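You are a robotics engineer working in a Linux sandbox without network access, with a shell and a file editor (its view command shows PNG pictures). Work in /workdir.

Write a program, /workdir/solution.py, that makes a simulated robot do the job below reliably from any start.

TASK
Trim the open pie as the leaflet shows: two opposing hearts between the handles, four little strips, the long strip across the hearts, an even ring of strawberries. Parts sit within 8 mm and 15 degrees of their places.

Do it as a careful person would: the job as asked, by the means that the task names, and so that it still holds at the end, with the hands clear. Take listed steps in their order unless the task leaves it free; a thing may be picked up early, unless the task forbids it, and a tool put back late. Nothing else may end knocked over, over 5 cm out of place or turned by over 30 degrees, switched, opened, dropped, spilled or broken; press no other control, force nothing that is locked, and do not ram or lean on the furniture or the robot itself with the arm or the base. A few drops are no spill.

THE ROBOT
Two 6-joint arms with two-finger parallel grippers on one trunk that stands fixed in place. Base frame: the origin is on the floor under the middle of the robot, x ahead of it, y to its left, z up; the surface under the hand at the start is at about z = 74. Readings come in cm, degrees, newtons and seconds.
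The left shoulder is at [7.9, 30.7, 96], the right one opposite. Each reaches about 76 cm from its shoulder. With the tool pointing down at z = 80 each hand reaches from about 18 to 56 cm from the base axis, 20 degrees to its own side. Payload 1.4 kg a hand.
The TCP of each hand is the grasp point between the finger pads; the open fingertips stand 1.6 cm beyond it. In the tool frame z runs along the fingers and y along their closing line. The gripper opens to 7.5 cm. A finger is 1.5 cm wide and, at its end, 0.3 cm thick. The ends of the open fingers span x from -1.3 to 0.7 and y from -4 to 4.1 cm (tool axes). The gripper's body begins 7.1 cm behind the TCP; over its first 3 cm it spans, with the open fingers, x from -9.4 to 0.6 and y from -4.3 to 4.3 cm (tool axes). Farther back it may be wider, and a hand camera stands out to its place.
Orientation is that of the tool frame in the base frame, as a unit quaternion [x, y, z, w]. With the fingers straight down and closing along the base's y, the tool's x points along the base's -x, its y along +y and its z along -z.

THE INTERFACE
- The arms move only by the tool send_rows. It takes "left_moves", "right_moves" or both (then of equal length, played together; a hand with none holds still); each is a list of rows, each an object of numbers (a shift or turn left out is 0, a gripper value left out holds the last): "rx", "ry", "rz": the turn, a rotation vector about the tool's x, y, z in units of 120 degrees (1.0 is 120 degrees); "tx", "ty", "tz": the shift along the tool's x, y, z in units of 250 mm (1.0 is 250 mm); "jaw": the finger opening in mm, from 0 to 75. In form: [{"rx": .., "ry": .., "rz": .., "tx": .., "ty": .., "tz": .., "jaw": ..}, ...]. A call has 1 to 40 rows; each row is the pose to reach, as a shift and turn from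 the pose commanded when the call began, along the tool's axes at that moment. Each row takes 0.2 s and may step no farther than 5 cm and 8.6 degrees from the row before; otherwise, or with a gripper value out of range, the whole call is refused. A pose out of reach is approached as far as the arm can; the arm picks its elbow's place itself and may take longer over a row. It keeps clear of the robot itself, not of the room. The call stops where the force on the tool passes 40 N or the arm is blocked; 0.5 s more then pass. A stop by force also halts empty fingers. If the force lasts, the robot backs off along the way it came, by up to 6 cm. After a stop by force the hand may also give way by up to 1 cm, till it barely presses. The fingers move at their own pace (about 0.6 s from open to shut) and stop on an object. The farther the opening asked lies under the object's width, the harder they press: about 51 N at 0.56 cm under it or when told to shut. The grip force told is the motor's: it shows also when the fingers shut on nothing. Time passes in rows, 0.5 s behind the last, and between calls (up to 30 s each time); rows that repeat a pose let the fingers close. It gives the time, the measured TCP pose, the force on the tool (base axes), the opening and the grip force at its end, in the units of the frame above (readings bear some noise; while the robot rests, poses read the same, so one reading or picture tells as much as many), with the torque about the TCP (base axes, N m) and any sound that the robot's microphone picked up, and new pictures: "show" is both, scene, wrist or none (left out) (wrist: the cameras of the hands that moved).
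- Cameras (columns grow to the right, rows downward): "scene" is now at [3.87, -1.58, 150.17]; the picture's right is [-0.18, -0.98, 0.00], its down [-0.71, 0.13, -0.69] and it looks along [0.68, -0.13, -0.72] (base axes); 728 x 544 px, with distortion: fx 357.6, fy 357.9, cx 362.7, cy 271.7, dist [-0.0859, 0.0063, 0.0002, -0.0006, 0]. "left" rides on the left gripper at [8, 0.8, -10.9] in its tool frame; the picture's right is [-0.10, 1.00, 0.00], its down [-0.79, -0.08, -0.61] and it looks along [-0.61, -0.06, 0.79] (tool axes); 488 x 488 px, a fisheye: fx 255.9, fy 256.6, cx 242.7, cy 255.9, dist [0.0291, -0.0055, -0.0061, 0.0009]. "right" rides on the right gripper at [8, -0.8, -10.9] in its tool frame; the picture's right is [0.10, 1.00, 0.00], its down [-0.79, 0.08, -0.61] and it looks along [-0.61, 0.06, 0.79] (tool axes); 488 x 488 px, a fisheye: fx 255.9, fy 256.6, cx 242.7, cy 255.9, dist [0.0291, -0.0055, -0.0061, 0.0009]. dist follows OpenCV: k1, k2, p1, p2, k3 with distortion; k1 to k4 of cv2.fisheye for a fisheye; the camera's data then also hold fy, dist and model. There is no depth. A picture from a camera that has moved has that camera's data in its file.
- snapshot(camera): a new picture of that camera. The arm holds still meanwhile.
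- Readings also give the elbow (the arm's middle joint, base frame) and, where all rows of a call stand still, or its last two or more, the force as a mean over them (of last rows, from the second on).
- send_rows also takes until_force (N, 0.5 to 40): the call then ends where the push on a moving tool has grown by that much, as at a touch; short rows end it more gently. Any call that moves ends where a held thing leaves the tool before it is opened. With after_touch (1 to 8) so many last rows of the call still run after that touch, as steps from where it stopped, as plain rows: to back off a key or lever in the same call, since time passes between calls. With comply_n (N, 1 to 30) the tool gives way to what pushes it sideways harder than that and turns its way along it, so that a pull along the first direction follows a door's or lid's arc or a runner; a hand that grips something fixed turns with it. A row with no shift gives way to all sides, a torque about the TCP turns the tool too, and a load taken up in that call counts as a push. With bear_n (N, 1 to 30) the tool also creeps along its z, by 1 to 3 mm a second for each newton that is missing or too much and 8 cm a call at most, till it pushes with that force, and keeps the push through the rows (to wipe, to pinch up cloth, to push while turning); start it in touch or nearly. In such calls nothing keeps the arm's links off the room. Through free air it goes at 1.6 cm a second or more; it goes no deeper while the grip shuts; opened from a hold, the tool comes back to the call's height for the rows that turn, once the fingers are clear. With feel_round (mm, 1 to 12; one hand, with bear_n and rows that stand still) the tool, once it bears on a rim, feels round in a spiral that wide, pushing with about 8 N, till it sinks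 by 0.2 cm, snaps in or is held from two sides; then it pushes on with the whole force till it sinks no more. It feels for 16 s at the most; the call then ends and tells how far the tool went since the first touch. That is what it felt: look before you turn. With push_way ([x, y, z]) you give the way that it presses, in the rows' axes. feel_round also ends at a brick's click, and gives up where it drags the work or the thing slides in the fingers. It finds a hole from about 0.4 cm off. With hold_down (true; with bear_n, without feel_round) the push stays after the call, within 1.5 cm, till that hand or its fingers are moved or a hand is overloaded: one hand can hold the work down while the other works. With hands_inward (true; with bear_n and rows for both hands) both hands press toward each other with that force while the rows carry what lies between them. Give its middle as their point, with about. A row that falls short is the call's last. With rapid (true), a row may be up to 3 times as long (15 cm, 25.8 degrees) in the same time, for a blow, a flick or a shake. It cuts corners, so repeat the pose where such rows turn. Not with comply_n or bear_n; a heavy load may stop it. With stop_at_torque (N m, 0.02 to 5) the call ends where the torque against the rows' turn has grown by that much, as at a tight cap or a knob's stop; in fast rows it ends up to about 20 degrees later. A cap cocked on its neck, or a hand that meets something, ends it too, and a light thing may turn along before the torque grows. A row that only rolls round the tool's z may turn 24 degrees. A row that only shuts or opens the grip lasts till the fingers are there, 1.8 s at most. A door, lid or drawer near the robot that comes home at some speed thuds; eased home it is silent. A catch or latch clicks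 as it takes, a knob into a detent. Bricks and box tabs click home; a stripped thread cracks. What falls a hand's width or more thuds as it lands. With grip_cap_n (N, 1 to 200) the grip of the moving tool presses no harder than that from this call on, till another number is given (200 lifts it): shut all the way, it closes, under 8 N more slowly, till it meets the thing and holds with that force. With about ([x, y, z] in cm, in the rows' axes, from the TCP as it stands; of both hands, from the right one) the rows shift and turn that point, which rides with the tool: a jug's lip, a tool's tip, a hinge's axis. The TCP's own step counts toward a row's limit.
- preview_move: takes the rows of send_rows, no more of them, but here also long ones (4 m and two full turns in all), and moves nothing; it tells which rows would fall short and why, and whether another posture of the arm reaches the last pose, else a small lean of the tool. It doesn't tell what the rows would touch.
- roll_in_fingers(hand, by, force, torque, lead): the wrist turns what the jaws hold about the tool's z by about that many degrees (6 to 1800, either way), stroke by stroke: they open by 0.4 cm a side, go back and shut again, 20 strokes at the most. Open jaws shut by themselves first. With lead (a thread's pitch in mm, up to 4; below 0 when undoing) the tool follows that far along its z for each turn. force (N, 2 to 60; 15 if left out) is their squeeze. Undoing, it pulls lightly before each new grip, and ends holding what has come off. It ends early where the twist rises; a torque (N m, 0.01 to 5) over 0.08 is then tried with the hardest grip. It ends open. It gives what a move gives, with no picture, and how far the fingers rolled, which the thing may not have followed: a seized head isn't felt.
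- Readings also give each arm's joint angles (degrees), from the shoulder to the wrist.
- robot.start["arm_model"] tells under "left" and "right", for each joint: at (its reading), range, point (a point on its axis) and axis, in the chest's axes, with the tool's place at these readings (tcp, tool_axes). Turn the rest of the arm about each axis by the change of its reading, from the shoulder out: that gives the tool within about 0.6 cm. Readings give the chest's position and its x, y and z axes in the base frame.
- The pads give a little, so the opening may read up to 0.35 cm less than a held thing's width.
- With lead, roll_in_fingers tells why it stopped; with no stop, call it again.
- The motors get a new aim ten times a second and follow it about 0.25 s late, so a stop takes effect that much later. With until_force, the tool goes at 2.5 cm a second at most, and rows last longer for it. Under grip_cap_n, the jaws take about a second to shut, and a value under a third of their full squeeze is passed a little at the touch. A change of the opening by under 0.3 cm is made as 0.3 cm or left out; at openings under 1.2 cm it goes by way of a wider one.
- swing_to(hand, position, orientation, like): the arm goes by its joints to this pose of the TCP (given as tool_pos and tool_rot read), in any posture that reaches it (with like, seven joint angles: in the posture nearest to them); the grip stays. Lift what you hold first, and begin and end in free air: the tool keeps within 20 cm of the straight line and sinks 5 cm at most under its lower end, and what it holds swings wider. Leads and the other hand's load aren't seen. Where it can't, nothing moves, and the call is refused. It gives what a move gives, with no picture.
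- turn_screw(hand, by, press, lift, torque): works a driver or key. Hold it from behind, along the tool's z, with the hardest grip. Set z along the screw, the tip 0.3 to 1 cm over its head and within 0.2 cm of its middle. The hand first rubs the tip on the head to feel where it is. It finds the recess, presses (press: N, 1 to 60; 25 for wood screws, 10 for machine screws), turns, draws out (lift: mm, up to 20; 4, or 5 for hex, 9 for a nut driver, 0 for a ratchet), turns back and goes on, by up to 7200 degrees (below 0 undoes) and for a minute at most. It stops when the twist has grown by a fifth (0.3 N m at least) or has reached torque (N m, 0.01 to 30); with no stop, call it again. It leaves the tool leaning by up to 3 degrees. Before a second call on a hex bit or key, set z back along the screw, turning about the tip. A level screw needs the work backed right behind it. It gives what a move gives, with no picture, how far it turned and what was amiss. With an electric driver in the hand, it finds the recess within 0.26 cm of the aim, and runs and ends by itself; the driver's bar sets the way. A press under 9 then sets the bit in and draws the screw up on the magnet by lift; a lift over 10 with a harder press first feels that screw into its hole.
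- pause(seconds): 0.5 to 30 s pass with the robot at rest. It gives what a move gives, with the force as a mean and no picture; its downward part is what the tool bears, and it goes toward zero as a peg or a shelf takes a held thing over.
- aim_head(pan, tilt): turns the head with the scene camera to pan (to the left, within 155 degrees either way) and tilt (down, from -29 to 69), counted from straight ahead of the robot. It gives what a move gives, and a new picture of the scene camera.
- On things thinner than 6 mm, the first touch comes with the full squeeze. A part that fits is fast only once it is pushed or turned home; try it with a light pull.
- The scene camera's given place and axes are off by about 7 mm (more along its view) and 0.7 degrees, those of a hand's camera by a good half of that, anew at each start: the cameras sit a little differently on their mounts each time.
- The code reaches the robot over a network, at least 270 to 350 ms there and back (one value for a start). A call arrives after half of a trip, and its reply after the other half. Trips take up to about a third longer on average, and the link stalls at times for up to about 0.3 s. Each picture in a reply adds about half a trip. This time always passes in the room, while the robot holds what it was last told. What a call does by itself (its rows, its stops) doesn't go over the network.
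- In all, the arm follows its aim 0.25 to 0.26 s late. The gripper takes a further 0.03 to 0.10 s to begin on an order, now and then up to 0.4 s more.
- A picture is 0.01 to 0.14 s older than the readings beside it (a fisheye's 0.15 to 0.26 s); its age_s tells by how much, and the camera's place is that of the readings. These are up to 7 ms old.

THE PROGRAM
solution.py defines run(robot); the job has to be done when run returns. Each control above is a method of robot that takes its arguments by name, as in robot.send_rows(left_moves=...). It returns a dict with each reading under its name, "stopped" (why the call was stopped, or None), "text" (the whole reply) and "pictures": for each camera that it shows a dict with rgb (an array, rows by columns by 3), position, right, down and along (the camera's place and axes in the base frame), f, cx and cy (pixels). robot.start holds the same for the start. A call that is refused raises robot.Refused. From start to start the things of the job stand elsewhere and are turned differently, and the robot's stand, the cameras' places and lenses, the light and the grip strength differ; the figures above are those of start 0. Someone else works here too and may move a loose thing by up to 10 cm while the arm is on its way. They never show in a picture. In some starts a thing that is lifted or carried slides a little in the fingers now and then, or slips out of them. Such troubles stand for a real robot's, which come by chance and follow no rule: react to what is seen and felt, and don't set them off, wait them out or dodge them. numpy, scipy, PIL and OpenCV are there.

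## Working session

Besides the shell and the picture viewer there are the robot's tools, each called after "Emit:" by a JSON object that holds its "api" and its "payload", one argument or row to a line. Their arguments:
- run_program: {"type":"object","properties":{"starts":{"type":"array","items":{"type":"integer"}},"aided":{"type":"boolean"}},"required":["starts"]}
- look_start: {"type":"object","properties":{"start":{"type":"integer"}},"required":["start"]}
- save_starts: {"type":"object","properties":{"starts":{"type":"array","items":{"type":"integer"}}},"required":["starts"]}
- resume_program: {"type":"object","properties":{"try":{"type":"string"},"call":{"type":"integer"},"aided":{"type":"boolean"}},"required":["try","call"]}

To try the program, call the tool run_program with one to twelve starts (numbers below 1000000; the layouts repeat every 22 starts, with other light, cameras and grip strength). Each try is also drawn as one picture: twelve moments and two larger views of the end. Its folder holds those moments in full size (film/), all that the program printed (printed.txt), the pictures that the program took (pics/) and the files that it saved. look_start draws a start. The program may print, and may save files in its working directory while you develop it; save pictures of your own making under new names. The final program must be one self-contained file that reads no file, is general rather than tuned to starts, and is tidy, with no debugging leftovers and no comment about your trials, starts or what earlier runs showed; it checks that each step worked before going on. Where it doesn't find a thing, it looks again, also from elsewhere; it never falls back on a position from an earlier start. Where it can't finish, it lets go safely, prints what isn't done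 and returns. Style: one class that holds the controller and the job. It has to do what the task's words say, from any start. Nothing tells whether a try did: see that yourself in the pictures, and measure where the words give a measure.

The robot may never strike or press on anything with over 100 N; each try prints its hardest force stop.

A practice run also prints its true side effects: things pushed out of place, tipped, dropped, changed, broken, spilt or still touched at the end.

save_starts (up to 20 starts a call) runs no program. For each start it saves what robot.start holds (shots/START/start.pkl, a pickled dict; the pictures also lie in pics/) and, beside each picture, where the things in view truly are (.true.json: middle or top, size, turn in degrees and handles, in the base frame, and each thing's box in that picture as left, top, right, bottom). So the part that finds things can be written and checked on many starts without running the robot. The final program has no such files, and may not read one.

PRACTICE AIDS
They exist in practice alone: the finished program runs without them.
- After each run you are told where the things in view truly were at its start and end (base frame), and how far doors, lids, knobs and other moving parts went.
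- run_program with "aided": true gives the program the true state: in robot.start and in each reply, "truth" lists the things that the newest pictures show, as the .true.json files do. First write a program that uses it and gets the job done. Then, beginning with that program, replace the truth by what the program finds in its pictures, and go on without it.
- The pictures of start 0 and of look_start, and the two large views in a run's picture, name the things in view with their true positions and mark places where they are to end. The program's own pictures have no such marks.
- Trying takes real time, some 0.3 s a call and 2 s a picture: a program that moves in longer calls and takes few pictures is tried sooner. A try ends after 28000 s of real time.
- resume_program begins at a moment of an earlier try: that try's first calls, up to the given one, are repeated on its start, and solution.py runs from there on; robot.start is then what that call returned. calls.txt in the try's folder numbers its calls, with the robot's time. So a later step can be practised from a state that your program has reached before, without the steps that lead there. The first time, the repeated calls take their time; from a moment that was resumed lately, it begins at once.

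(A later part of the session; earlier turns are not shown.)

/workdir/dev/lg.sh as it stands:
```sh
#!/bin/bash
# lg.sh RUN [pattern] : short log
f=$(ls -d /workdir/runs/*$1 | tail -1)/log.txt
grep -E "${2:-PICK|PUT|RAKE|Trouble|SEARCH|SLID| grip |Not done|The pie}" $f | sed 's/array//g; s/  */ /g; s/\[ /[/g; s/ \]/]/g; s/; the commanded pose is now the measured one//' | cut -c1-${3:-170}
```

```bash
cd /workdir && dev/lg.sh 038_start16 "PICK ber|PUT ber|RAKE|Trouble|SEARCH" 135 | sed 's/ true.*//; s/ slant.*//' | tail -62
```

```text
 19 80.8 PICK berry11 right cost 0.2 at [36.74 -26.46 75.68] to [38. -37. 75.7] tilt 2/2
 35 118.3 PUT berry11 seen [37.97 -36.88 75.7] yaw -15 off [-0.03 0.12 0.]
 35 118.3 PICK berry10 right cost 0.4 at [42.49 -18.3 75.66] to [48.5 -40.5 75.7] tilt 6/6
 54 155.7 PUT berry10 seen [48.71 -40.63 75.7] yaw -15 off [0.21 -0.13 0.]
296 788.1 PICK berry10 right cost 0.4 at [48.75 -40.63 75.66] to [50.46 -17.94 80.] tilt 2/2
308 818.8 PUT berry10 seen [50.31 -17.94 80.] yaw -12 off [-0.14 -0. 0.] miss 14 0.15 0
308 818.8 PICK berry11 right cost 0.8 at [38.03 -36.91 75.64] to [50.2 -12.39 80.] tilt 6/6
323 852.0 PUT berry11 seen [50.38 -12.29 80.] yaw 48 off [0.18 0.1 0.] miss 15 0.21 0
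323 852.0 PICK berry8 right cost 0.9 at [37.07 -52.75 75.68] to [47.39 -22.6 80.] tilt 3/2
335 882.5 PUT berry8 seen [47.44 -22.72 80.] yaw -72 off [0.05 -0.12 0.] miss 13 0.13 0
335 882.5 PICK berry15 right cost 1.1 at [52.49 -52.14 75.81] to [46.74 -8.05 80.] tilt 11/2
349 918.5 PUT berry15 seen [46.77 -8.18 80.] yaw 93 off [0.03 -0.13 -0.] miss 16 0.14 0
349 918.5 PICK berry9 right cost 1.9 at [64.02 -43.25 76.49] to [42.19 -24.55 80.] tilt 33/34
361 949.4 PUT berry9 seen [41.83 -25.01 79.94] yaw 63 off [-0.36 -0.46 -0.06] miss 12 0.61 0
361 949.4 PICK berry9 right cost 1.1 at [41.83 -25.01 79.94] to [42.22 -24.54 80.] tilt 6/6
374 981.5 PUT berry9 seen [42.27 -24.59 80.] yaw -102 off [0.06 -0.05 0.] miss 12 0.08 0
374 981.5 PICK berry7 right cost 3.2 at [67.18 -49.14 76.51] to [41.41 -6.55 80.] tilt 37/38
388 1017.5 PUT berry7 seen [41.34 -6.73 79.99] yaw 62 off [-0.07 -0.18 -0.01] miss 7 0.20 0
388 1017.5 RAKE berry12 [70.95 -56.59 76.54] r 70.2 [-4.63 1.89 -0.]
396 1042.8 RAKED [67.19 -55.14 76.5] r 66.1 
396 1042.8 PICK berry12 right cost 3.6 at [67.19 -55.14 76.5] to [36.86 -23.04 80.] tilt 42/42
416 1085.4 PUT berry12 seen [36.67 -23.22 79.96] yaw 47 off [-0.19 -0.18 -0.04] miss 11 0.28 0
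416 1085.4 PICK berry16 right cost 5.9 at [73.37 -32.22 75.18] lying to [52. -37. 75.21] tilt 49/49
429 1117.5 PUT berry16 seen [51.94 -37.18 75.2] yaw 71 lying off [-0.06 -0.18 -0.]
429 1117.5 PICK berry16 right cost 7.0 at [51.94 -37.18 75.2] lying to [34.5 -40.5 75.21] tilt 2/2
443 1152.8 PUT berry16 seen [34.53 -40.58 75.21] yaw 16 lying off [0.03 -0.08 0.]
443 1152.8 PICK berry16 right cost 4.4 at [34.53 -40.58 75.21] lying to [45. -51. 75.95] tilt 34/52
Trouble: there is no room to take a berry this way
444 1156.8 PICK berry16 right cost 7.9 at [34.55 -40.57 75.21] lying to [34.5 -40.5 75.21] tilt 10/10
462 1193.3 PUT berry16 seen [34.39 -40.45 75.21] yaw 15 lying off [-0.11 0.05 0.]
462 1193.3 PICK berry16 right cost 6.1 at [34.39 -40.45 75.21] lying to [59. -40.5 76.75] tilt 30/56
Trouble: there is no room to take a berry this way
463 1200.2 PICK berry16 right cost 8.8 at [34.39 -40.42 75.21] lying to [34.5 -40.5 75.21] tilt 10/10
479 1234.1 PUT berry16 seen [34.57 -40.47 75.21] yaw 14 lying off [0.07 0.03 -0.]
479 1234.1 PICK berry16 right cost 6.4 at [34.57 -40.47 75.21] lying to [45. -44. 75.95] tilt 34/52
491 1266.2 PUT berry16 seen [44.05 -44.45 75.66] yaw 30 off [-0.95 -0.45 -0.29]
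491 1266.2 PICK berry16 right cost 5.2 at [44.05 -44.45 75.66] to [36.23 -8.48 80.] tilt 30/30
505 1300.9 PUT berry16 seen [36.19 -8.38 79.99] yaw -27 off [-0.04 0.1 -0.01] miss 8 0.11 0
505 1300.9 PICK berry13 right cost 13.1 at [76.89 -43.47 75.24] lying to [45. 22.5 76.01] tilt 51/50
Trouble: there is no room to take a berry this way
507 1311.8 PICK berry14 right cost 9.4 at [76.26 -51.39 75.22] lying to [45. -54.5 75.21] tilt 54/54
523 1348.8 PUT berry14 seen [44.82 -54.85 75.22] yaw -60 lying off [-0.18 -0.35 0.02]
523 1348.8 PICK berry13 right cost 14.4 at [76.89 -43.45 75.25] lying to [45. 22.5 76.01] tilt 51/50
543 1395.6 PUT berry13 seen [44.94 22.67 76.02] yaw 78 lying off [-0.06 0.17 0.01]
543 1395.6 PICK berry13 left cost 3.6 at [44.94 22.67 76.02] lying to [45. 22.5 76.75] tilt 34/52
561 1442.8 PUT berry13 UNSEEN [44.89 22.48 76.5] yaw 45 off [-0.11 -0.02 -0.25]
561 1442.8 PICK berry13 left cost 3.5 at [44.89 22.48 76.5] to [33.43 -18.68 80.] tilt 26/26
577 1478.2 PUT berry13 seen [33.3 -18.69 79.99] yaw -73 off [-0.13 -0.02 -0.01] miss 10 0.14 0
577 1478.2 PICK berry14 right cost 7.0 at [44.99 -55.11 75.21] lying to [38. -51. 75.21] tilt 2/2
592 1523.4 PUT berry14 seen [38.08 -50.77 75.21] yaw 31 lying off [0.08 0.23 0.]
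592 1523.4 PICK berry14 right cost 4.3 at [38.08 -50.77 75.21] lying to [38. -51. 75.95] tilt 34/52
611 1561.2 PUT berry14 seen [37.43 -51.41 75.68] yaw 15 off [-0.57 -0.41 -0.27]
611 1561.2 PICK berry14 right cost 3.4 at [37.43 -51.41 75.68] to [33.19 -13.1 80.] tilt 10/10
625 1596.5 PUT berry14 seen [33.29 -13.06 80.01] yaw 122 off [0.09 0.04 0.01] miss 9 0.11 0
```

```bash
cd /workdir && ls && wc -l src/*.py && cat src/p1_head.py
```

```text
dev
pics
runs
shots
solution.py
src
start0
tmp
  417 src/p1_head.py
  432 src/p2_see.py
  244 src/p3_move.py
  130 src/p4_plan.py
  368 src/p5_job.py
 1591 total
"""Trim the pie: two hearts, four little strips, the long strip, then a ring of strawberries.

The arms' readings are some degrees off, so one Kalman filter holds the errors of both arms and
of all cameras together with the poses of the things. It is fed with the things' outlines in every
picture. Lengths are in cm, angles in degrees, poses are 4 x 4 matrices in the base frame.
"""
import contextlib

import cv2
import numpy as np
from scipy import ndimage
from scipy.spatial.transform import Rotation

X, Y, Z = 0, 1, 2
HANDS = ("left", "right")
SIDE = {"left": 1, "right": -1}

# Heights in the room.
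TABLE, BOARD, FILLING, CRUST, HANDLE, CLUTTER = 74.0, 74.8, 78.3, 79.3, 78.05, 90.0
PASTRY_THICKNESS, BOARD_SIZE = 0.8, np.array([24.0, 18.0])
LYING_TILT, RIGHTING_LEAN = 106.0, 20.0

# The arm. Joints: swivel, shoulder, elbow, wrist pitch, wrist yaw, roll.
ARM_BASE, SHOULDER, UPPER_ARM, FOREARM, WRIST = (6.0, 30.0, 96.02), 2.02, 26.39, 25.2, 7.42
WRIST_TO_TCP, ELBOW_KINK, STRAIGHTEST = np.array([4.39, 0.0, 16.6]), 13.72, 7.0
JOINT_LOW = np.array([-140.0, -85.0, 6.0, -71.0, -85.0, -115.0])
JOINT_HIGH = np.array([140.0, 115.0, 155.0, 99.0, 85.0, 115.0])
JOINT_COMFORT = np.array([10.0, 10.0, 45.0, 12.0, 20.0, 15.0])
FRICTION_LAG, BACKLASH = np.array([0.27, 0.8, 0.4, 0.27, 0.35, 0.32]), 0.18
STIFFNESS = np.array([1.35, 1.35, 1.35, 0.25, 0.17, 0.12])  # N m per degree
PLATFORM_EDGE, PLATFORM_ROOM = np.array([11.0, 82.0]), 8.0  # the robot's own front edge (x, z)
PARKED = np.array([62.0, 0.0, 88.0, 90.0, 0.0, 0.0])
ROW_KEYS, ROW_UNITS = ("tx", "ty", "tz", "rx", "ry", "rz"), np.array([25.0] * 3 + [120.0] * 3)
HEAD_AIMS = ((-10.0, 55.0), (-35.0, 50.0), (15.0, 55.0))
PULL_FORCE, HOVER, HOOK_GAP, RELAY_COST = 10.5, 5.0, 1.0, 3.0
FAR = 69.5  # from this far out a standing berry is drawn nearer before it is taken
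GAP, WIDER = 0.68, 0.61  # how much wider than a thing the fingers open, and more where there is room
JAW_STEP, NARROW = 0.3, 1.152  # the fingers' shortest move, and the opening under which they move by way of a wider one

# An arm's part of the filter's state, and how far each entry may be off at first.
OFFSET, LOCAL, STAND, MOUNT, SLACK = slice(0, 6), slice(6, 12), slice(12, 18), slice(18, 24), 24
LOCAL_SPREAD = np.array([0.1, 0.12, 0.12, 0.2, 0.25, 0.15])
ARM_SPREAD = np.r_[[2.2] * 6, LOCAL_SPREAD, 1, 1, 1, 0.7, 1, 0.3, [0.35] * 3, [0.45] * 3, 0.08]
HEAD_SPREAD = np.array([0.7, 0.7, 1.2, 0.7, 0.7, 0.7])
SEATED, SLID = (0.15, 0.06, 0.12, 1.0, 2.0, 1.5), (0.6, 0.1, 0.6, 4.0, 15.0, 4.0)

# The map of the table.
CELL, MAP_CORNER, MAP_SHAPE = 0.25, np.array([0.0, -105.0]), (440, 720)
MARGINS = (0.25, 0.75, 1.5)


def shift(by):
    by = np.asarray(by, float)
    pose = np.tile(np.eye(4), by.shape[:-1] + (1, 1))
    pose[..., :3, 3] = by
    return pose


def turn(axis, angle):
    angle = np.radians(angle)
    pose = np.tile(np.eye(4), np.shape(angle) + (1, 1))
    a, b = (axis + 1) % 3, (axis + 2) % 3
    pose[..., a, a] = pose[..., b, b] = np.cos(angle)
    pose[..., b, a], pose[..., a, b] = np.sin(angle), -np.sin(angle)
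    return pose


def rigid(six):
    """The pose for a shift and a rotation vector."""
    six = np.asarray(six, float)
    pose = shift(six[..., :3])
    pose[..., :3, :3] = Rotation.from_rotvec(six[..., 3:], degrees=True).as_matrix()
    return pose


def unrigid(pose):
    vector = Rotation.from_matrix(pose[..., :3, :3]).as_rotvec(degrees=True)
    return np.concatenate([pose[..., :3, 3], vector], -1)


def inverse(pose):
    return np.linalg.inv(pose)


def apply(pose, points):
    return points @ np.swapaxes(pose[..., :3, :3], -1, -2) + pose[..., None, :3, 3]


def length(vectors):
    return np.linalg.norm(vectors, axis=-1)


def unit(vectors):
    return vectors / (length(vectors)[..., None] + 1e-12)


def bearing(vectors):
    return np.degrees(np.arctan2(vectors[..., Y], vectors[..., X]))


def wrap(angle, period=360.0):
    return (angle + period / 2) % period - period / 2


def combinations(*values):
    return [grid.ravel() for grid in np.meshgrid(*values, indexing="ij")]


def disc(radius):
    return cv2.getStructuringElement(cv2.MORPH_ELLIPSE, (2 * int(round(radius)) + 1,) * 2)


def fill_hull(image, pixels, value, rim=0):
    hull = cv2.convexHull(np.clip(np.round(pixels), -9999, 9999).astype(np.int32))
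    cv2.fillConvexPoly(image, hull, value)
    if rim:
        cv2.polylines(image, [hull], True, value, 2 * rim)


def cells(points):
    """The map's (row, column) for points of the room."""
    index = np.round((np.asarray(points)[..., :2] - MAP_CORNER) / CELL).astype(int)
    return np.clip(index[..., 0], 0, MAP_SHAPE[0] - 1), np.clip(index[..., 1], 0, MAP_SHAPE[1] - 1)


def draw(image, points, value):
    fill_hull(image, (points[:, 1::-1] - MAP_CORNER[::-1]) / CELL, value)


def hand_turn(heading, tilt, roll=0.0):
    """Fingers down, then tipped forward along a heading, then rolled."""
    return turn(Z, heading) @ turn(Y, 180.0 - np.asarray(tilt)) @ turn(Z, roll)


def arm_base(hand):
    return np.array(ARM_BASE) * [1, SIDE[hand], 1]


def forward(q):
    """The tool's pose relative to the arm's base."""
    pose = turn(Z, q[..., 0]) @ shift([SHOULDER, 0, 0])
    for joint, link in ((1, UPPER_ARM), (2, FOREARM), (3, WRIST)):
        pose = pose @ turn(Y, q[..., joint]) @ shift([0, 0, link])
    return pose @ turn(X, q[..., 4]) @ turn(Z, q[..., 5]) @ shift(WRIST_TO_TCP)


def backward(pose):
    """The joints for a pose relative to the arm's base; beyond its reach the arm is at its straightest."""
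    wrist = pose[..., :3, 3] - pose[..., :3, :3] @ WRIST_TO_TCP
    swivel = bearing(wrist)
    rest = turn(Z, -swivel) @ pose
    pitch = np.arctan2(rest[..., 0, 2], rest[..., 2, 2]) % (2 * np.pi)
    yaw = -np.arcsin(np.clip(rest[..., 1, 2], -1, 1))
    roll = np.arctan2(rest[..., 1, 0], rest[..., 1, 1])
    out = length(wrist[..., :2]) - SHOULDER - WRIST * np.sin(pitch)
    up = wrist[..., Z] - WRIST * np.cos(pitch)
    cosine = (out ** 2 + up ** 2 - UPPER_ARM ** 2 - FOREARM ** 2) / (2 * UPPER_ARM * FOREARM)
    elbow = np.maximum(np.arccos(np.clip(cosine, -1, 1)), np.radians(STRAIGHTEST))
    lift = np.arctan2(out, up) - np.arctan2(FOREARM * np.sin(elbow), UPPER_ARM + FOREARM * np.cos(elbow))
    return np.degrees(np.stack([np.radians(swivel), lift, elbow, pitch - lift - elbow, yaw, roll], -1))


def prism(outline, low, high):
    return np.vstack([np.c_[outline, np.full(len(outline), z)] for z in (low, high)])


def slab(long, wide):
    return prism(np.array([[1, 1], [-1, 1], [-1, -1], [1, -1]]) * [long / 2, wide / 2], -0.4, 0.4)


def circle(radius, count=24):
    angle = np.arange(count) * 2 * np.pi / count
    return np.c_[radius * np.cos(angle), radius * np.sin(angle)]


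def revolved(profile, count=24):
    return np.vstack([np.c_[circle(radius, count), np.full(count, z)] for z, radius in profile])


def heart_shape():
    angle = np.radians(np.linspace(-47, 90, 10))
    lobe = np.c_[1.2 + 1.3 * np.cos(angle), 0.8 + 1.3 * np.sin(angle)]
    return prism(np.vstack([lobe, lobe * [-1, 1], [[0, -2.1]]]), -0.4, 0.4)


def loft(sections, gap):
    """Points on the sides of a body given by its sections (z, x from, x to, y from, y to)."""
    sections, points = np.array(sections, float), []
    for z in np.linspace(sections[0, 0], sections[-1, 0], int(np.ptp(sections[:, 0]) / gap) + 2):
        x0, x1, y0, y1 = (np.interp(z, sections[:, 0], sections[:, k]) for k in range(1, 5))
        xs, ys = (np.linspace(a, b, int((b - a) / gap) + 2) for a, b in ((x0, x1), (y0, y1)))
        points += [(x, y, z) for x in xs for y in ys if x in (x0, x1) or y in (y0, y1)]
    return np.array(points)


# Shapes about their middles (the pie: about its foot, handles along x).
SHAPES = {
    "heart": heart_shape(),
    "little strip": slab(3.6, 1.4),
    "long strip": slab(11.6, 1.1),
    "berry": revolved([(-1.7, 1.03), (-1.3, 1.28), (-0.6, 1.36), (0.65, 1.07), (1.3, 0.68), (1.7, 0.28)]),
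    "pie": revolved([(0.0, 11.0), (4.2, 13.15), (4.9, 13.0), (5.3, 12.3)], 36),
}
HALF_HANDLE = np.array([[12.5, 3.55], [14.9, 2.95], [15.5, 2.6], [15.8, 1.9]])
HANDLE_SHAPE = prism(np.vstack([HALF_HANDLE, HALF_HANDLE * [1, -1]]), HANDLE - TABLE - 0.45, HANDLE - TABLE)
HANDLE_SHAPES = (HANDLE_SHAPE, HANDLE_SHAPE * [-1, 1, 1])
CRUST_RINGS = np.array([np.c_[circle(radius + crimp * np.sin(np.arange(96) * np.pi / 2), 96), np.full(96, z)]
                        for radius, crimp, z in ((11.04, 0.135, 4.2), (11.03, 0.07, 4.7), (11.63, 0.0, 5.3))])

# The hand in the tool frame; a finger's y counts outward from its pad.
FINGER_END = loft([(-1.4, -3.4, 0.7, 0, 1.08), (1.6, -0.4, 0.7, 0, 0.3)], 0.7)
FINGER_ROOT = loft([(-5.6, -10.5, 0.7, 0, 2.7), (-3.8, -6.0, 0.7, 0, 2.1), (-1.4, -3.4, 0.7, 0, 1.3)], 1.8)
PALM = loft([(-9.5, -10.5, 0.7, -4.6, 4.6), (-5.6, -10.5, 0.7, -4.6, 4.6)], 2.4)
MOTOR = loft([(-15.0, -7.5, -1.4, -3.1, 3.1), (-9.5, -7.5, -1.4, -3.1, 3.1)], 4.0)
CAMERA_BOX = np.array([(x, y, z) for y in (-1.2, 0.0, 1.2)
                       for x, z in ((9.2, -10.3), (10.7, -12.2), (7.3, -11.8), (8.8, -13.7))])
HAND_CORNERS = np.array([[10.0, 0.0, -12.0], [-10.5, 4.6, -7.5], [-10.5, -4.6, -7.5]])

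# The leaflet: what goes where on the pie (along the handles, across them, turn), in its order.
DESIGN = (
    [("heart", -2.9, 0.0, 0.0), ("heart", 2.9, 0.0, 180.0)]
    + [("little strip", 2.75 * u, 4.87 * v, -29.0 * u * v) for u in (-1, 1) for v in (-1, 1)]
    + [("long strip", 0.0, 0.0, 0.0)]
    + [("berry", u, v, 0.0) for u, v in circle(9.0, 10)]
)
RING = [index for index, (kind, *_) in enumerate(DESIGN) if kind == "berry"]
SYMMETRY = {"heart": 360.0, "little strip": 180.0, "long strip": 180.0, "berry": 15.0, "pie": 180.0}

# Where pastry can be pinched: x, y, the hand's heading, the width between the pads, and a cost.
PINCHES = {
    "heart": [(-0.64 * side, 0.2, 43.0 * side + about, 4.3, 0.0) for side in (1, -1) for about in (0, 180)]
    + [(0.0, 0.8, heading, 5.0, 0.5) for heading in (90, 270)],
    "little strip": [(0.0, 0.0, 0.0, 1.4, 0.7), (0.0, 0.0, 90.0, 3.6, 0.0)],
    "long strip": [(0.0, 0.0, 0.0, 1.1, 0.0)],
}
# Where a berry can be pinched: height on its axis, how far along the fingers, the width, and a cost.
BERRY_PINCHES = ((-0.6, 1.0, 2.79, 0.0), (-0.2, 1.15, 2.78, 0.6), (0.2, 1.4, 2.76, 1.5))


class Record:
    def __init__(self, **fields):
        self.__dict__.update(fields)


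class Trouble(Exception):
    """A step could not be done."""


def fingers(shape, jaw):
    return [(shape + [0, jaw / 2, 0]) * [1, side, 1] for side in (1, -1)]


def hand_points(jaw):
    """Points on the fingers' ends, and on the rest of the hand."""
    return np.vstack(fingers(FINGER_END, jaw)), np.vstack([*fingers(FINGER_ROOT, jaw), PALM, MOTOR, CAMERA_BOX])


def clearance(points, heights):
    return np.min(points[..., Z] - heights[cells(points)], -1)


def raised(pose, by):
    return shift([0.0, 0.0, by]) @ pose


def backed(tool, by):
    """A tool pose drawn back: straight up, but along the fingers too where one of them is above the other."""
    slant = 8.0 * np.maximum(abs(tool[..., Z, Y, None]) - 0.1, 0.0)
    return shift(by * unit([0.0, 0.0, 1.0] - slant * tool[..., :3, Z])) @ tool


def alike(kind, poses):
    """All the poses in which a thing is as good as in the given ones, along a new axis."""
    lying = kind == "berry" and poses[..., Z, Z].max() < 0.8
    return poses[..., None, :, :] @ turn(Z, np.arange(0, 360, 360 if lying else SYMMETRY[kind]))


def resting_pose(kind, spot, floor, yaw, lean=0.0):
    """The pose of a thing that touches the floor under a spot, leaning over toward its yaw."""
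    height = -apply(turn(Y, lean), SHAPES[kind])[:, Z].min()
    return shift([spot[X], spot[Y], floor + height]) @ turn(Z, yaw) @ turn(Y, lean)


def holds_for(kind, lying):
    """The ways to hold a thing: the tool's pose in the thing's frame, the open and shut jaw, and a cost."""
    ways = []
    for tilt in np.arange(-38, 72, 4):
        for x, y, heading, width, cost in PINCHES.get(kind, ()):
            tool = shift([x, y, 0.0]) @ hand_turn(heading, tilt) @ shift([-0.2, 0.0, -1.3])
            ways.append((raised(tool, -0.11 - apply(tool, FINGER_END * [1, 0, 1])[:, Z].min()), width, cost))
        for height, depth, width, cost in BERRY_PINCHES[:(2 if lying else 3) * (kind == "berry")]:
            rolls = (0, -22, 22) if tilt > 52 else (0,)
            turns = [(turn(Y, -LYING_TILT * lying) @ hand_turn(heading, tilt, roll), abs(roll) / 20)
                     for roll in rolls for heading in (0, 180)[:1 + lying]]
            ways += [(shift([0.0, 0.0, height]) @ pose @ shift([-0.15, 0.0, -depth]), width, cost + more)
                     for pose, more in turns]
    return [Record(tool=tool, width=width, jaw=width + GAP, cost=cost) for tool, width, cost in ways]


def rough_holds(lying):
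    """Holds on a berry from any side, also with the hand rolled over to reach far. It may turn in these."""
    level, holds = turn(Y, LYING_TILT * lying), []
    shape, belly = apply(level, SHAPES["berry"]), apply(level, np.array([[0.0, 0.0, -0.3]]))[0]
    slants = [(tilt + abs(roll) / 3, roll) for roll in np.r_[-45:-15:5, 20:50:5] for tilt in (42, 44, 46, 48)]
    for heading in np.arange(0, 360 if lying else 1, 15):
        for tilt, roll in slants + [(tilt, 0) for tilt in range(-20, 60, 12)]:
            tool = shift(belly) @ hand_turn(heading, tilt, roll) @ shift([-0.15, 0.0, -1.25])
            across = apply(inverse(tool), shape)[:, Y]
            tool, width = tool @ shift([0.0, (across.min() + across.max()) / 2, 0.0]), np.ptp(across)
            jaw = width + GAP + 0.3 * (roll == 0)
            lift = max(shape[:, Z].min() + 0.03 - apply(tool, hand_points(jaw)[0])[:, Z].min(), 0.0)
            upward = tool[Z, :3] * [1, 0, 1]
            holds.append(Record(tool=inverse(level) @ tool @ shift(lift * upward / (upward @ upward)),
                                width=width + 0.07, jaw=jaw, cost=3.0 * lift + (roll / 25) ** 2 + 2 * (width - 2.7)))
    return holds


def project(lens, points):
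    """Pixels for points in the camera's frame."""
    k = lens["dist"]
    if lens["model"] == "fisheye":
        radius = length(points[:, :2]) + 1e-9
        angle = np.minimum(np.arctan2(radius, points[:, Z]), 1.6)
        flat = points[:, :2] * (angle * np.polyval([*k[3::-1], 1], angle ** 2) / radius)[:, None]
    else:
        x, y = np.clip(points[:, :2] / np.maximum(points[:, 2:], 1e-3), -1.6, 1.6).T
        square = x * x + y * y
        gain = np.polyval([k[4], k[1], k[0], 1], square)
        flat = np.c_[x * gain + 2 * k[2] * x * y + k[3] * (square + 2 * x * x),
                     y * gain + 2 * k[3] * x * y + k[2] * (square + 2 * y * y)]
    return flat * [lens["f"], lens["fy"]] + [lens["cx"], lens["cy"]]


def rays(lens, pixels):
    """Unit rays in the camera's frame for pixels."""
    k = np.asarray(lens["dist"], float)
    flat = (np.asarray(pixels, float) - [lens["cx"], lens["cy"]]) / [lens["f"], lens["fy"]]
    if lens["model"] != "fisheye":
        return unit(np.c_[cv2.undistortPoints(flat[:, None], np.eye(3), k)[:, 0], np.ones(len(flat))])
    angle = radius = length(flat)
    for _ in range(5):
        angle = radius / np.polyval([*k[3::-1], 1], np.minimum(angle, 1.6) ** 2)
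    return np.c_[unit(flat) * np.sin(angle)[:, None], np.cos(angle)]


def sample(image, pixels, outside=0.0):
    pixels = pixels.astype(np.float32).reshape(len(pixels), -1, 2)
    return cv2.remap(image, pixels[..., 0], pixels[..., 1], cv2.INTER_LINEAR, borderValue=outside)


def outline(shape, eye, count):
    """Points along a convex shape's outline as seen from eye, and the outward normals there."""
    sight = shape - eye
    along = unit(sight.mean(0))
    across = unit(np.cross(along, [0.31, 0.83, 0.47]))
    flat = np.c_[sight @ across, sight @ np.cross(along, across)] / np.maximum(sight @ along, 1e-3)[:, None]
    ring = cv2.convexHull(flat.astype(np.float32), returnPoints=False).ravel()
    ring = np.r_[ring, ring[0]]
    run = np.r_[0, np.cumsum(length(np.diff(flat[ring], axis=0)))]
    at = (np.arange(count) + 0.5) * run[-1] / count
    points = np.stack([np.interp(at, run, shape[ring, k]) for k in range(3)], -1)
    edge = np.searchsorted(run, at)
    normals = unit(np.cross(shape[ring[edge]] - shape[ring[edge - 1]], points - eye))
    return points, normals * np.sign(np.sum(normals * (points - shape.mean(0)), 1))[:, None]


def filling_outline(eye):
    """Where the filling ends in a picture: at the crust's foot, or behind its shoulder or its crest."""
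    normals = unit(np.cross(np.cross(CRUST_RINGS, [0, 0, 1.0]), CRUST_RINGS - eye))
    normals *= np.sign(np.sum(normals[..., :2] * CRUST_RINGS[..., :2], -1))[..., None]
    at = np.digitize(-normals[1, :, Z], [0.0, 0.7]), np.arange(CRUST_RINGS.shape[1])
    return CRUST_RINGS[at], normals[at]


def handles_outline(eye):
    """The handles' outlines as far as they show beside the crust."""
    points, normals = np.concatenate([outline(handle, eye, 48) for handle in HANDLE_SHAPES], 1)
    at_crust = points + (eye - points) * ((5.0 - points[:, Z]) / (eye[Z] - points[:, Z]))[:, None]
    shown = (length(points[:, :2]) > 14.2) & (length(at_crust[:, :2]) > 13.4)
    return points[shown], normals[shown]


def patches_of(mask, radius):
    """The sizeable patches of a mask on the map in which a disc of this radius can move, the largest first."""
    labels, _ = ndimage.label(cv2.morphologyEx(mask.astype(np.uint8), cv2.MORPH_OPEN, disc(radius / CELL)))
    areas = np.bincount(labels.ravel())[1:] * CELL ** 2
    return [labels == 1 + k for k in np.argsort(-areas) if areas[k] > 70.0]


def find_board(field):
    """The corners of the board whose rim shows best in a field that is laid over the map."""
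    slopes = np.array(np.gradient(cv2.GaussianBlur(field, (0, 0), 1.0)))
    slopes /= np.maximum(np.hypot(*slopes), 0.25)

    def match(yaw):
        board, corners = np.zeros((131, 131), np.float32), cv2.boxPoints(((65, 65), tuple(BOARD_SIZE / CELL), yaw))
        fill_hull(board, corners, 1)
        score = sum(cv2.filter2D(slope, -1, rim) for slope, rim in zip(slopes, np.gradient(board)))
        return score.max(), corners - 65 + np.unravel_index(np.argmax(score), score.shape)[::-1]

    return max(map(match, np.arange(0.0, 180.0, 3.0)), key=lambda found: found[0])[1]


def find_edges(fields, pixels, normals, reach):
    """How far along each normal a field steps down, and whether one does. The first field that does counts."""
    steps = np.arange(-np.ceil(reach) - 3, np.ceil(reach) + 3.1, 0.5)
    lines, steps = pixels[:, None] + steps[:, None] * normals[:, None], steps[1:-1]
    offsets, found = np.zeros(len(pixels)), np.zeros(len(pixels), bool)
    for field in fields:
        drop = -8 * ndimage.gaussian_filter1d(sample(field, lines), 2.0, axis=1, order=1, mode="nearest")
        before, here, after = drop[:, :-2], drop[:, 1:-1], drop[:, 2:]
        peak = (here >= before) & (here > after) & (here > 0.35) & (abs(steps) <= reach)
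        best = np.argmax(peak * np.minimum(here, 1.0) * np.exp(-(steps / reach) ** 2), 1)
        at = np.arange(len(best)), best
        fine = 0.25 * (before[at] - after[at]) / np.minimum(before[at] - 2 * here[at] + after[at], -1e-6)
        offsets, found = np.where(found, offsets, steps[best] + np.clip(fine, -0.3, 0.3)), found | peak[at]
    return offsets, found
```

```bash
cd /workdir && cat src/p5_job.py
```

```text
    # ---- Handling the parts ----

    def pick(self, move):
        """Take a thing in the planned hold, steering by the hand's camera."""
        hand, thing, hold = move.hand, move.thing, move.hold

        def target():
            pose = max(alike(thing.kind, self.pose(thing)), key=lambda pose: np.sum(pose[:3, :3] * move.start[:3, :3]))
            change = unrigid(inverse(move.start) @ pose)
            if thing.lost or length(change[:3]) > 1.5 or length(change[3:]) > 20:
                raise Trouble(f"a {thing.kind} is not where it was")
            return pose @ hold.tool

        def cost(jaw):
            return self.pose_costs(hand, target()[None], jaw, self.heights([thing]))[0]

        self.make_way_for(hand)
        jaw = hold.jaw + WIDER * (cost(hold.jaw + WIDER) < cost(hold.jaw) + 0.5)
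        self.hover(hand, target(), jaw=jaw)
        if not np.isfinite(cost(jaw - 0.3)):
            raise Trouble(f"there is no room to take a {thing.kind} this way")
        self.come_down(hand, target, 2.5 if thing.kind == "berry" else 1.5)
        if not self.pinch(hand, hold):
            self.suppose(thing, self.pose(thing), [0.5, 0.5, 0.05, 0.3, 0.3, 10.0])
            thing.lost = True
            self.set_jaw(hand, jaw)
            raise Trouble(f"the fingers did not get a {thing.kind} properly")
        seat = rigid(unrigid(inverse(self.tool_pose(hand)) @ target()) * [1, 0, 1, 0, 1, 0]) @ inverse(hold.tool)
        squashed = apply(seat, SHAPES[thing.kind]) * [1, min(self.jaw(hand) / hold.width, 1), 1]
        self.arms[hand].held = Record(thing=thing, hold=hold, seat=seat, shape=apply(inverse(seat), squashed),
                                      source=target() @ inverse(hold.tool))
        self.suppose(thing, seat, SEATED, hand)
        thing.place = None
        self.rise(hand, look=True)

    def check_grip(self, hand):
        held = self.arms[hand].held
        if held.thing.seen < self.looks and not self.feels_grip(hand, 0.25):
            self.let_go(hand, spread=(1.5, 30.0))
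            held.thing.lost = True
            raise Trouble(f"a {held.thing.kind} slipped out of the fingers")

    def let_go(self, hand, spread=(0.3, 5.0)):
        held = self.arms[hand].held
        pose, self.arms[hand].held = self.pose(held.thing), None
        self.suppose_resting(held.thing, pose[:3, 3], self.yaw(held.thing, pose),
                             held.thing.kind == "berry" and pose[Z, Z] < 0.8, spread)
        self.set_jaw(hand, held.hold.jaw)

    def put(self, hand, goal):
        """Set the held thing down in a pose, steering by the hand's camera. A pose on the pie rides with it."""
        held, pie, on_pie = self.arms[hand].held, self.pose(self.pie), self.on_pie(goal[:3, 3])

        def target():
            self.check_grip(hand)
            wanted = self.pose(self.pie) @ inverse(pie) @ goal if on_pie else goal
            if on_pie and (self.pie.lost or length(wanted[:3, 3] - goal[:3, 3]) > 2.0):
                raise Trouble("the pie is not where it was")
            if clearance(apply(wanted, 0.7 * SHAPES[held.thing.kind]), self.heights()[0]) < -0.2:
                raise Trouble(f"there is no room to put down a {held.thing.kind}")
            tool, seat = wanted @ held.hold.tool, self.local_pose(held.thing)
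            if held.thing.kind != "berry":
                tool = turn(Z, -unrigid(tool @ seat @ inverse(wanted))[3 + Z]) @ tool
            return raised(shift(wanted[:3, 3] - (tool @ seat)[:3, 3]) @ tool, 0.05)

        self.hover(hand, target())
        self.come_down(hand, target, 1.2)
        self.let_go(hand)
        self.rise(hand, look=True)

    def put_away(self, hand):
        """Set the held thing down on the easiest free spot, or else where it came from."""
        held = self.arms[hand].held
        leans = (0.0, RIGHTING_LEAN, LYING_TILT) if held.thing.kind == "berry" else (0.0,)
        poses = np.vstack([self.free_spots(held.thing, lean).reshape(-1, 4, 4) for lean in leans] + [held.source[None]])
        costs = self.pose_costs(hand, poses @ held.hold.tool, held.hold.jaw, self.heights())
        costs += 0.02 * length(poses[:, :3, 3] - self.position(held.thing))
        costs[-1] = 100.0
        self.put(hand, poses[np.argmin(costs)])

    def put_below(self, hand):
        """Set the held thing down on whatever is under it."""
        thing, tool = self.arms[hand].held.thing, self.tool_pose(hand)
        points = np.vstack([apply(tool, np.vstack(hand_points(self.jaw(hand)))), apply(self.pose(thing), SHAPES[thing.kind])])
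        try:
            self.reach(hand, raised(tool, 0.2 - clearance(points, self.heights()[0])))
        finally:
            self.let_go(hand, spread=(1.5, 30.0))

    def recover(self, hand):
        """After trouble: get the hand up and empty."""
        for put_down in (self.put_away, self.put_away, self.put_below, None):
            try:
                if self.arms[hand].held:
                    self.check_grip(hand)
                tips = apply(self.tool_pose(hand), hand_points(self.jaw(hand))[0])
                if clearance(tips, self.heights()[0]) < HOVER / 2:
                    self.rise(hand, look=True)
                if not self.arms[hand].held:
                    return
                put_down(hand)
            except (Trouble, self.robot.Refused) as trouble:
                print("Trouble:", trouble)

    def draw_nearer(self, move):
        """Slide a berry toward the robot under a light touch; the soft arm gives way by what it is sent too low."""
        hand, berry, start = move.hand, move.thing, self.position(move.thing)

        def target():
            if berry.lost or length(self.position(berry) - start) > 1.5:
                raise Trouble("a berry is not where it was")
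            return shift(self.position(berry)) @ move.tool

        self.make_way_for(hand)
        self.hover(hand, target(), jaw=3.0)
        self.reach(hand, raised(target(), 2.0), look=True)
        self.reach(hand, raised(target(), 0.7), jaw=0.0)
        pressed = raised(target(), -1.8)
        self.reach(hand, pressed)
        self.suppose_resting(berry, start + 0.7 * move.way[:3, 3], self.yaw(berry), self.is_lying(berry))
        berry.lost = True
        self.send({hand: self.line(hand, move.way @ pressed)}, pace=0.2)
        self.reach(hand, raised(self.tool_pose(hand), 3.0))
        self.rise(hand, look=True, jaw=4.0)
        if berry.lost or length(self.position(berry) - start) < 1.0:
            raise Trouble("a berry did not come nearer")

    def carry_out(self, move):
        try:
            if move.hold is None:
                self.draw_nearer(move)
            else:
                self.pick(move)
                self.put(move.hand, move.goal)
        except (Trouble, self.robot.Refused) as trouble:
            print("Trouble:", trouble)
            move.thing.setbacks += 1
            self.recover(move.hand)

    # ---- Sliding the pie ----

    def pie_frame(self):
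        """The pie's pose with y along its handles and x away from the robot."""
        return max(self.pose(self.pie) @ turn(Z, np.array([90.0, 270.0])), key=lambda pose: pose[X, X])

    def hooks(self, distance):
        """Poses in the pie's frame in which the shut fingers stand behind the handles, to pull it that far."""
        frame, hooks = self.pie_frame(), {}
        maps = self.heights(without=[part for part in self.parts if not self.is_on_pie(part)])
        steepest = 54.0 if min(self.reaches(frame[:3, 3])) < 51 else 66.0
        inward, tilt, depth = combinations(np.arange(0.0, 50.0, 8.0), np.arange(38.0, steepest, 3.0), [0.7, 0.2])
        along = frame @ shift(np.linspace(0.0, 1.0, 5)[:, None, None] * [-distance - HOOK_GAP, 0, 0])
        body, boards = hand_points(0.0)[1], cv2.dilate(self.ground, disc(MARGINS[1] / CELL))
        for hand in HANDS:
            tools = (shift([3.05 + HOOK_GAP, SIDE[hand] * 14.5, HANDLE - TABLE - 0.2])
                     @ hand_turn(-SIDE[hand] * inward, tilt) @ shift(np.c_[0 * depth - 0.7, 0 * depth, depth]))
            costs = sum(self.awkwardness(hand, raised(along[[0, -1]] @ tools, above)).sum(0) for above in (0.0, HOVER))
            room = np.minimum(clearance(apply(frame @ tools, body), maps[0]),
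                              clearance(apply(along @ tools, body), boards).min(0) - 0.3)
            costs += np.where(room < -0.15, np.inf, (inward / 30) ** 2 - 6 * depth + np.maximum(tilt - 53, 0) / 2)
            if not np.isfinite(costs.min()):
                return None
            hooks[hand] = tools[np.argmin(costs)]
        return hooks

    def is_on_pie(self, part):
        return part.origin is not None and self.on_pie(self.position(part))

    def swept(self, distance, hooks):
        """The points that the pie, and the hands that pull it, pass through."""
        pie = [revolved([(0.0, 11.2), (1.6, 12.1), (3.2, 12.9)], 90), apply(turn(Z, 90), np.vstack(HANDLE_SHAPES))]
        hands = [apply(hook, np.vstack(hand_points(0.0))) for hook in hooks.values()]
        along = self.pie_frame() @ shift(np.linspace(0.2, 1.0, 30)[:, None] * [-distance, 0, 0])
        return np.vstack([*apply(along, np.vstack(pie + hands)), apply(self.pie_frame(), np.vstack(hands))])

    def in_the_way(self, distance, hooks):
        swept = self.swept(distance, hooks)
        return [part for part in self.resting() if not part.lost and not self.is_on_pie(part)
                and clearance(swept, self.heights(only=[part])[1]) < 0.3]

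    def slide_pie(self, distance):
        """Pull the pie toward the robot, with a finger behind each handle."""
        hooks = self.hooks(distance)
        self.park()
        for hand in HANDS:
            self.hover(hand, self.pie_frame() @ hooks[hand], jaw=3.0)
            self.set_jaw(hand, 0.0)
        if self.pie.lost or self.in_the_way(distance, hooks):
            raise Trouble("the pie's way is not clear")
        for hand in HANDS:
            self.come_down(hand, lambda: self.pie_frame() @ hooks[hand], 3.0)
        frame, before = self.pie_frame(), self.pose(self.pie)
        try:
            self.drag(frame, hooks, distance + HOOK_GAP)
        finally:
            done = max(-self.hook_shifts(frame, hooks)[:, X].mean() - HOOK_GAP, 0.0)
            self.suppose(self.pie, shift(-done * frame[:3, X]) @ before, [1.0, 1.0, 0.02, 0.02, 0.02, 5.0])
            self.take_along(before)
            for clear in ([0.0, 0.0, 0.0], HOOK_GAP * frame[:3, X], [0.0, 0.0, HOVER]):
                self.send({hand: self.line(hand, shift(clear) @ self.tool_pose(hand)) for hand in HANDS}, pace=0.5)

    def hook_shifts(self, frame, hooks):
        return np.array([(inverse(frame) @ self.tool_pose(hand) - hooks[hand])[:3, 3] for hand in HANDS])

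    def drag(self, frame, hooks, distance):
        """Pull in short steps, each with just the force that it takes, but stop before a finger rides over its handle."""
        forces, got, rise, step, stalls = np.zeros(2), np.zeros(2), np.zeros(2), HOOK_GAP, 0
        level = self.hook_shifts(frame, hooks)[:, Z]
        while got.mean() < distance - 0.5 and stalls < 3 and np.max(rise - level) < 0.9:
            aims = np.minimum(0.7 * got + 0.3 * got.mean() + step, distance)
            pushes = -np.c_[forces, np.zeros(2), 2.0 * np.maximum(rise - 0.5, 0)] @ frame[:3, :3].T
            self.send({hand: self.line(hand, frame @ shift([-aim, 0, 0]) @ hooks[hand]) for hand, aim in zip(HANDS, aims)},
                      pace=0.25, pushes=dict(zip(HANDS, pushes)))
            before, (got, _, rise) = got, self.hook_shifts(frame, hooks).T * [[-1], [1], [1]]
            progress = np.mean(got - before)
            stalls = (stalls + 1) * (progress < 0.3 and forces.max() == PULL_FORCE)
            forces = np.clip(forces + np.clip(3.0 * (aims - got), -1.5, 2.0), 0.0, PULL_FORCE)
            step = np.clip(2.0 * progress, 0.8, 2.0)

    def pull_needed(self):
        """How far the pie should come so that both hands can work all over it, as far as the boards allow."""
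        frame = self.pie_frame()
        boards = cv2.dilate(self.ground, disc(1.2 / CELL))
        for distance in np.arange(28.0):
            middle, further = apply(frame, np.array([[-distance, 0, 0], [-distance - 1, 0, 0]]))
            front = further[:2] + circle(11.0, 72)[20:53]
            if max(self.reaches(middle)) < 52 or further[X] < 41 or boards[cells(front)].max() > TABLE + 0.1:
                break
        return next((pull for pull in (distance, min(distance, 5.0)) if pull > 3 and self.hooks(pull)), 0.0)

    def clear_way(self):
        """Move aside what stands in the pie's way. Gives how far it can then be pulled."""
        for _ in range(12):
            self.keep_track()
            distance = 0.0 if self.pie.lost else self.pull_needed()
            if not distance:
                break
            hooks, lane = self.hooks(distance), np.zeros(MAP_SHAPE, np.uint8)
            draw(lane, self.swept(distance, hooks), 1)
            self.reserved, blockers = lane > 0, self.in_the_way(distance, hooks)
            if not blockers:
                return distance
            move = self.move_aside(blockers)
            if move is None:
                break
            self.carry_out(move)
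        return 0.0

    def fetch_pie(self):
        """Bring the pie within easy reach, in as many pulls as it takes."""
        for _ in range(6):
            distance = self.clear_way()
            if not distance:
                break
            try:
                self.slide_pie(distance)
            except (Trouble, self.robot.Refused) as trouble:
                print("Trouble:", trouble)
                for hand in HANDS:
                    self.recover(hand)
            self.pie.lost = True
            self.survey(*HEAD_AIMS[0])
        self.reserved[:] = False

    # ---- The job ----

    def goals(self, index):
        """The poses that are right for a place of the design."""
        kind, along, across, yaw = DESIGN[index]
        pie = self.pose(self.pie)
        floor = FILLING + PASTRY_THICKNESS * (kind == "long strip")
        return alike(kind, resting_pose(kind, (pie @ [along, across, 0, 1])[:2], floor, bearing(pie[:3, X]) + yaw))

    def miss(self, part, index):
        """How far a part is from a place: in cm, and in degrees."""
        errors = unrigid(inverse(self.goals(index)) @ self.pose(part))
        return length(errors[0, :3]), (90.0 * self.is_lying(part) if part.kind == "berry" else length(errors[:, 3:]).min())

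    def open_places(self):
        """Match the parts that lie right with their places, and give the places that are left, in their order."""
        for part in self.resting():
            slack, part.place = 1.0 + 0.3 * (part.place is not None or part.setbacks > 2), None
            for index in (index for index, (kind, *_) in enumerate(DESIGN) if kind == part.kind and not part.lost):
                distance, angle = self.miss(part, index)
                if distance < 0.5 * slack and angle < 8.5 * slack:
                    part.place = index
        places = set(range(len(DESIGN))) - {part.place for part in self.parts}
        kinds = [kind for kind, *_ in DESIGN]
        return sorted(places, key=lambda index: (kinds.index(kinds[index]), -self.goals(index)[0, X, 3]))

    def next_move(self, places):
        """The move that best serves the first of the open places, or another of its kind."""
        kind = DESIGN[places[0]][0]
        loose = [part for part in self.resting() if part.place is None and not part.lost]
        parts = [part for part in loose if part.kind == kind]
        strays = [part for part in loose if self.is_on_pie(part)]
        if any(part.kind != kind for part in strays):
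            return self.move_aside(strays)
        parts = strays or parts
        far = [part for part in parts if kind == "berry" and min(self.reaches(self.position(part))) > FAR]
        standing = [part for part in parts if not self.is_lying(part) and part not in far]
        places = [index for index in places if DESIGN[index][0] == kind]
        if strays:
            places.sort(key=lambda index: self.miss(strays[0], index)[0])
        for leans in ([0.0], [-10.0, 10.0]) if kind.endswith("strip") else ([0.0],):
            for index in places[:3] if standing else ():
                goals = (self.goals(index)[:, None] @ turn(X, np.array(leans))).reshape(-1, 4, 4)
                move = self.best_move(standing, lambda part: raised(goals, leans[-1] / 100))
                if move:
                    return move
        lying = [part for part in parts if self.is_lying(part)]
        move = self.best_move(lying, lambda part: self.free_spots(part, RIGHTING_LEAN)[:, 0])
        for berry in () if move else far:
            if berry.setbacks % 4 < 3 and not self.is_lying(berry):
                move = move or self.plan_stroke(berry)
        if move is None:
            neighbours = [other for other in loose if other not in parts
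                          and any(length(self.position(other) - self.position(part)) < 8 for part in parts)]
            move = self.move_aside([part for part in parts + neighbours if part.setbacks < 8])
            for berry in far:
                move = move or berry.setbacks < 8 and self.plan_stroke(berry)
            if move:
                move.thing.setbacks += 1
        return move

    def trim(self):
        """Fill the open places one by one, until a last look finds them all filled."""
        checked, searches = False, 0
        for _ in range(70):
            self.keep_track()
            places = self.open_places()
            move = self.next_move(places) if places and not self.pie.lost else None
            if move:
                self.carry_out(move)
                checked = False
            elif not places and not checked:
                self.inspect()
                checked = True
            elif places and searches < 4:
                kind = DESIGN[places[0]][0]
                self.look_closely([part for part in self.resting() if part.kind == kind and part.place is None])
                self.search()
                searches += 1
            else:
                break

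    def inspect(self):
        middle = self.position(self.pie) + [0, 0, FILLING - TABLE]
        for twist in (-30.0, 30.0):
            self.look_at(self.nearer_hand(middle), middle, twist)

    def run(self):
        try:
            self.get_bearings()
            self.fetch_pie()
            self.trim()
        except (Trouble, self.robot.Refused) as trouble:
            print("Trouble:", trouble)
        for hand in HANDS:
            self.recover(hand)
        self.park()
        left = range(len(DESIGN)) if self.pie.origin is None else self.open_places()
        print("Not done: " + ", ".join(DESIGN[index][0] for index in left) if left else "The pie is trimmed.")


def run(robot):
    PieTrimmer(robot).run()
```

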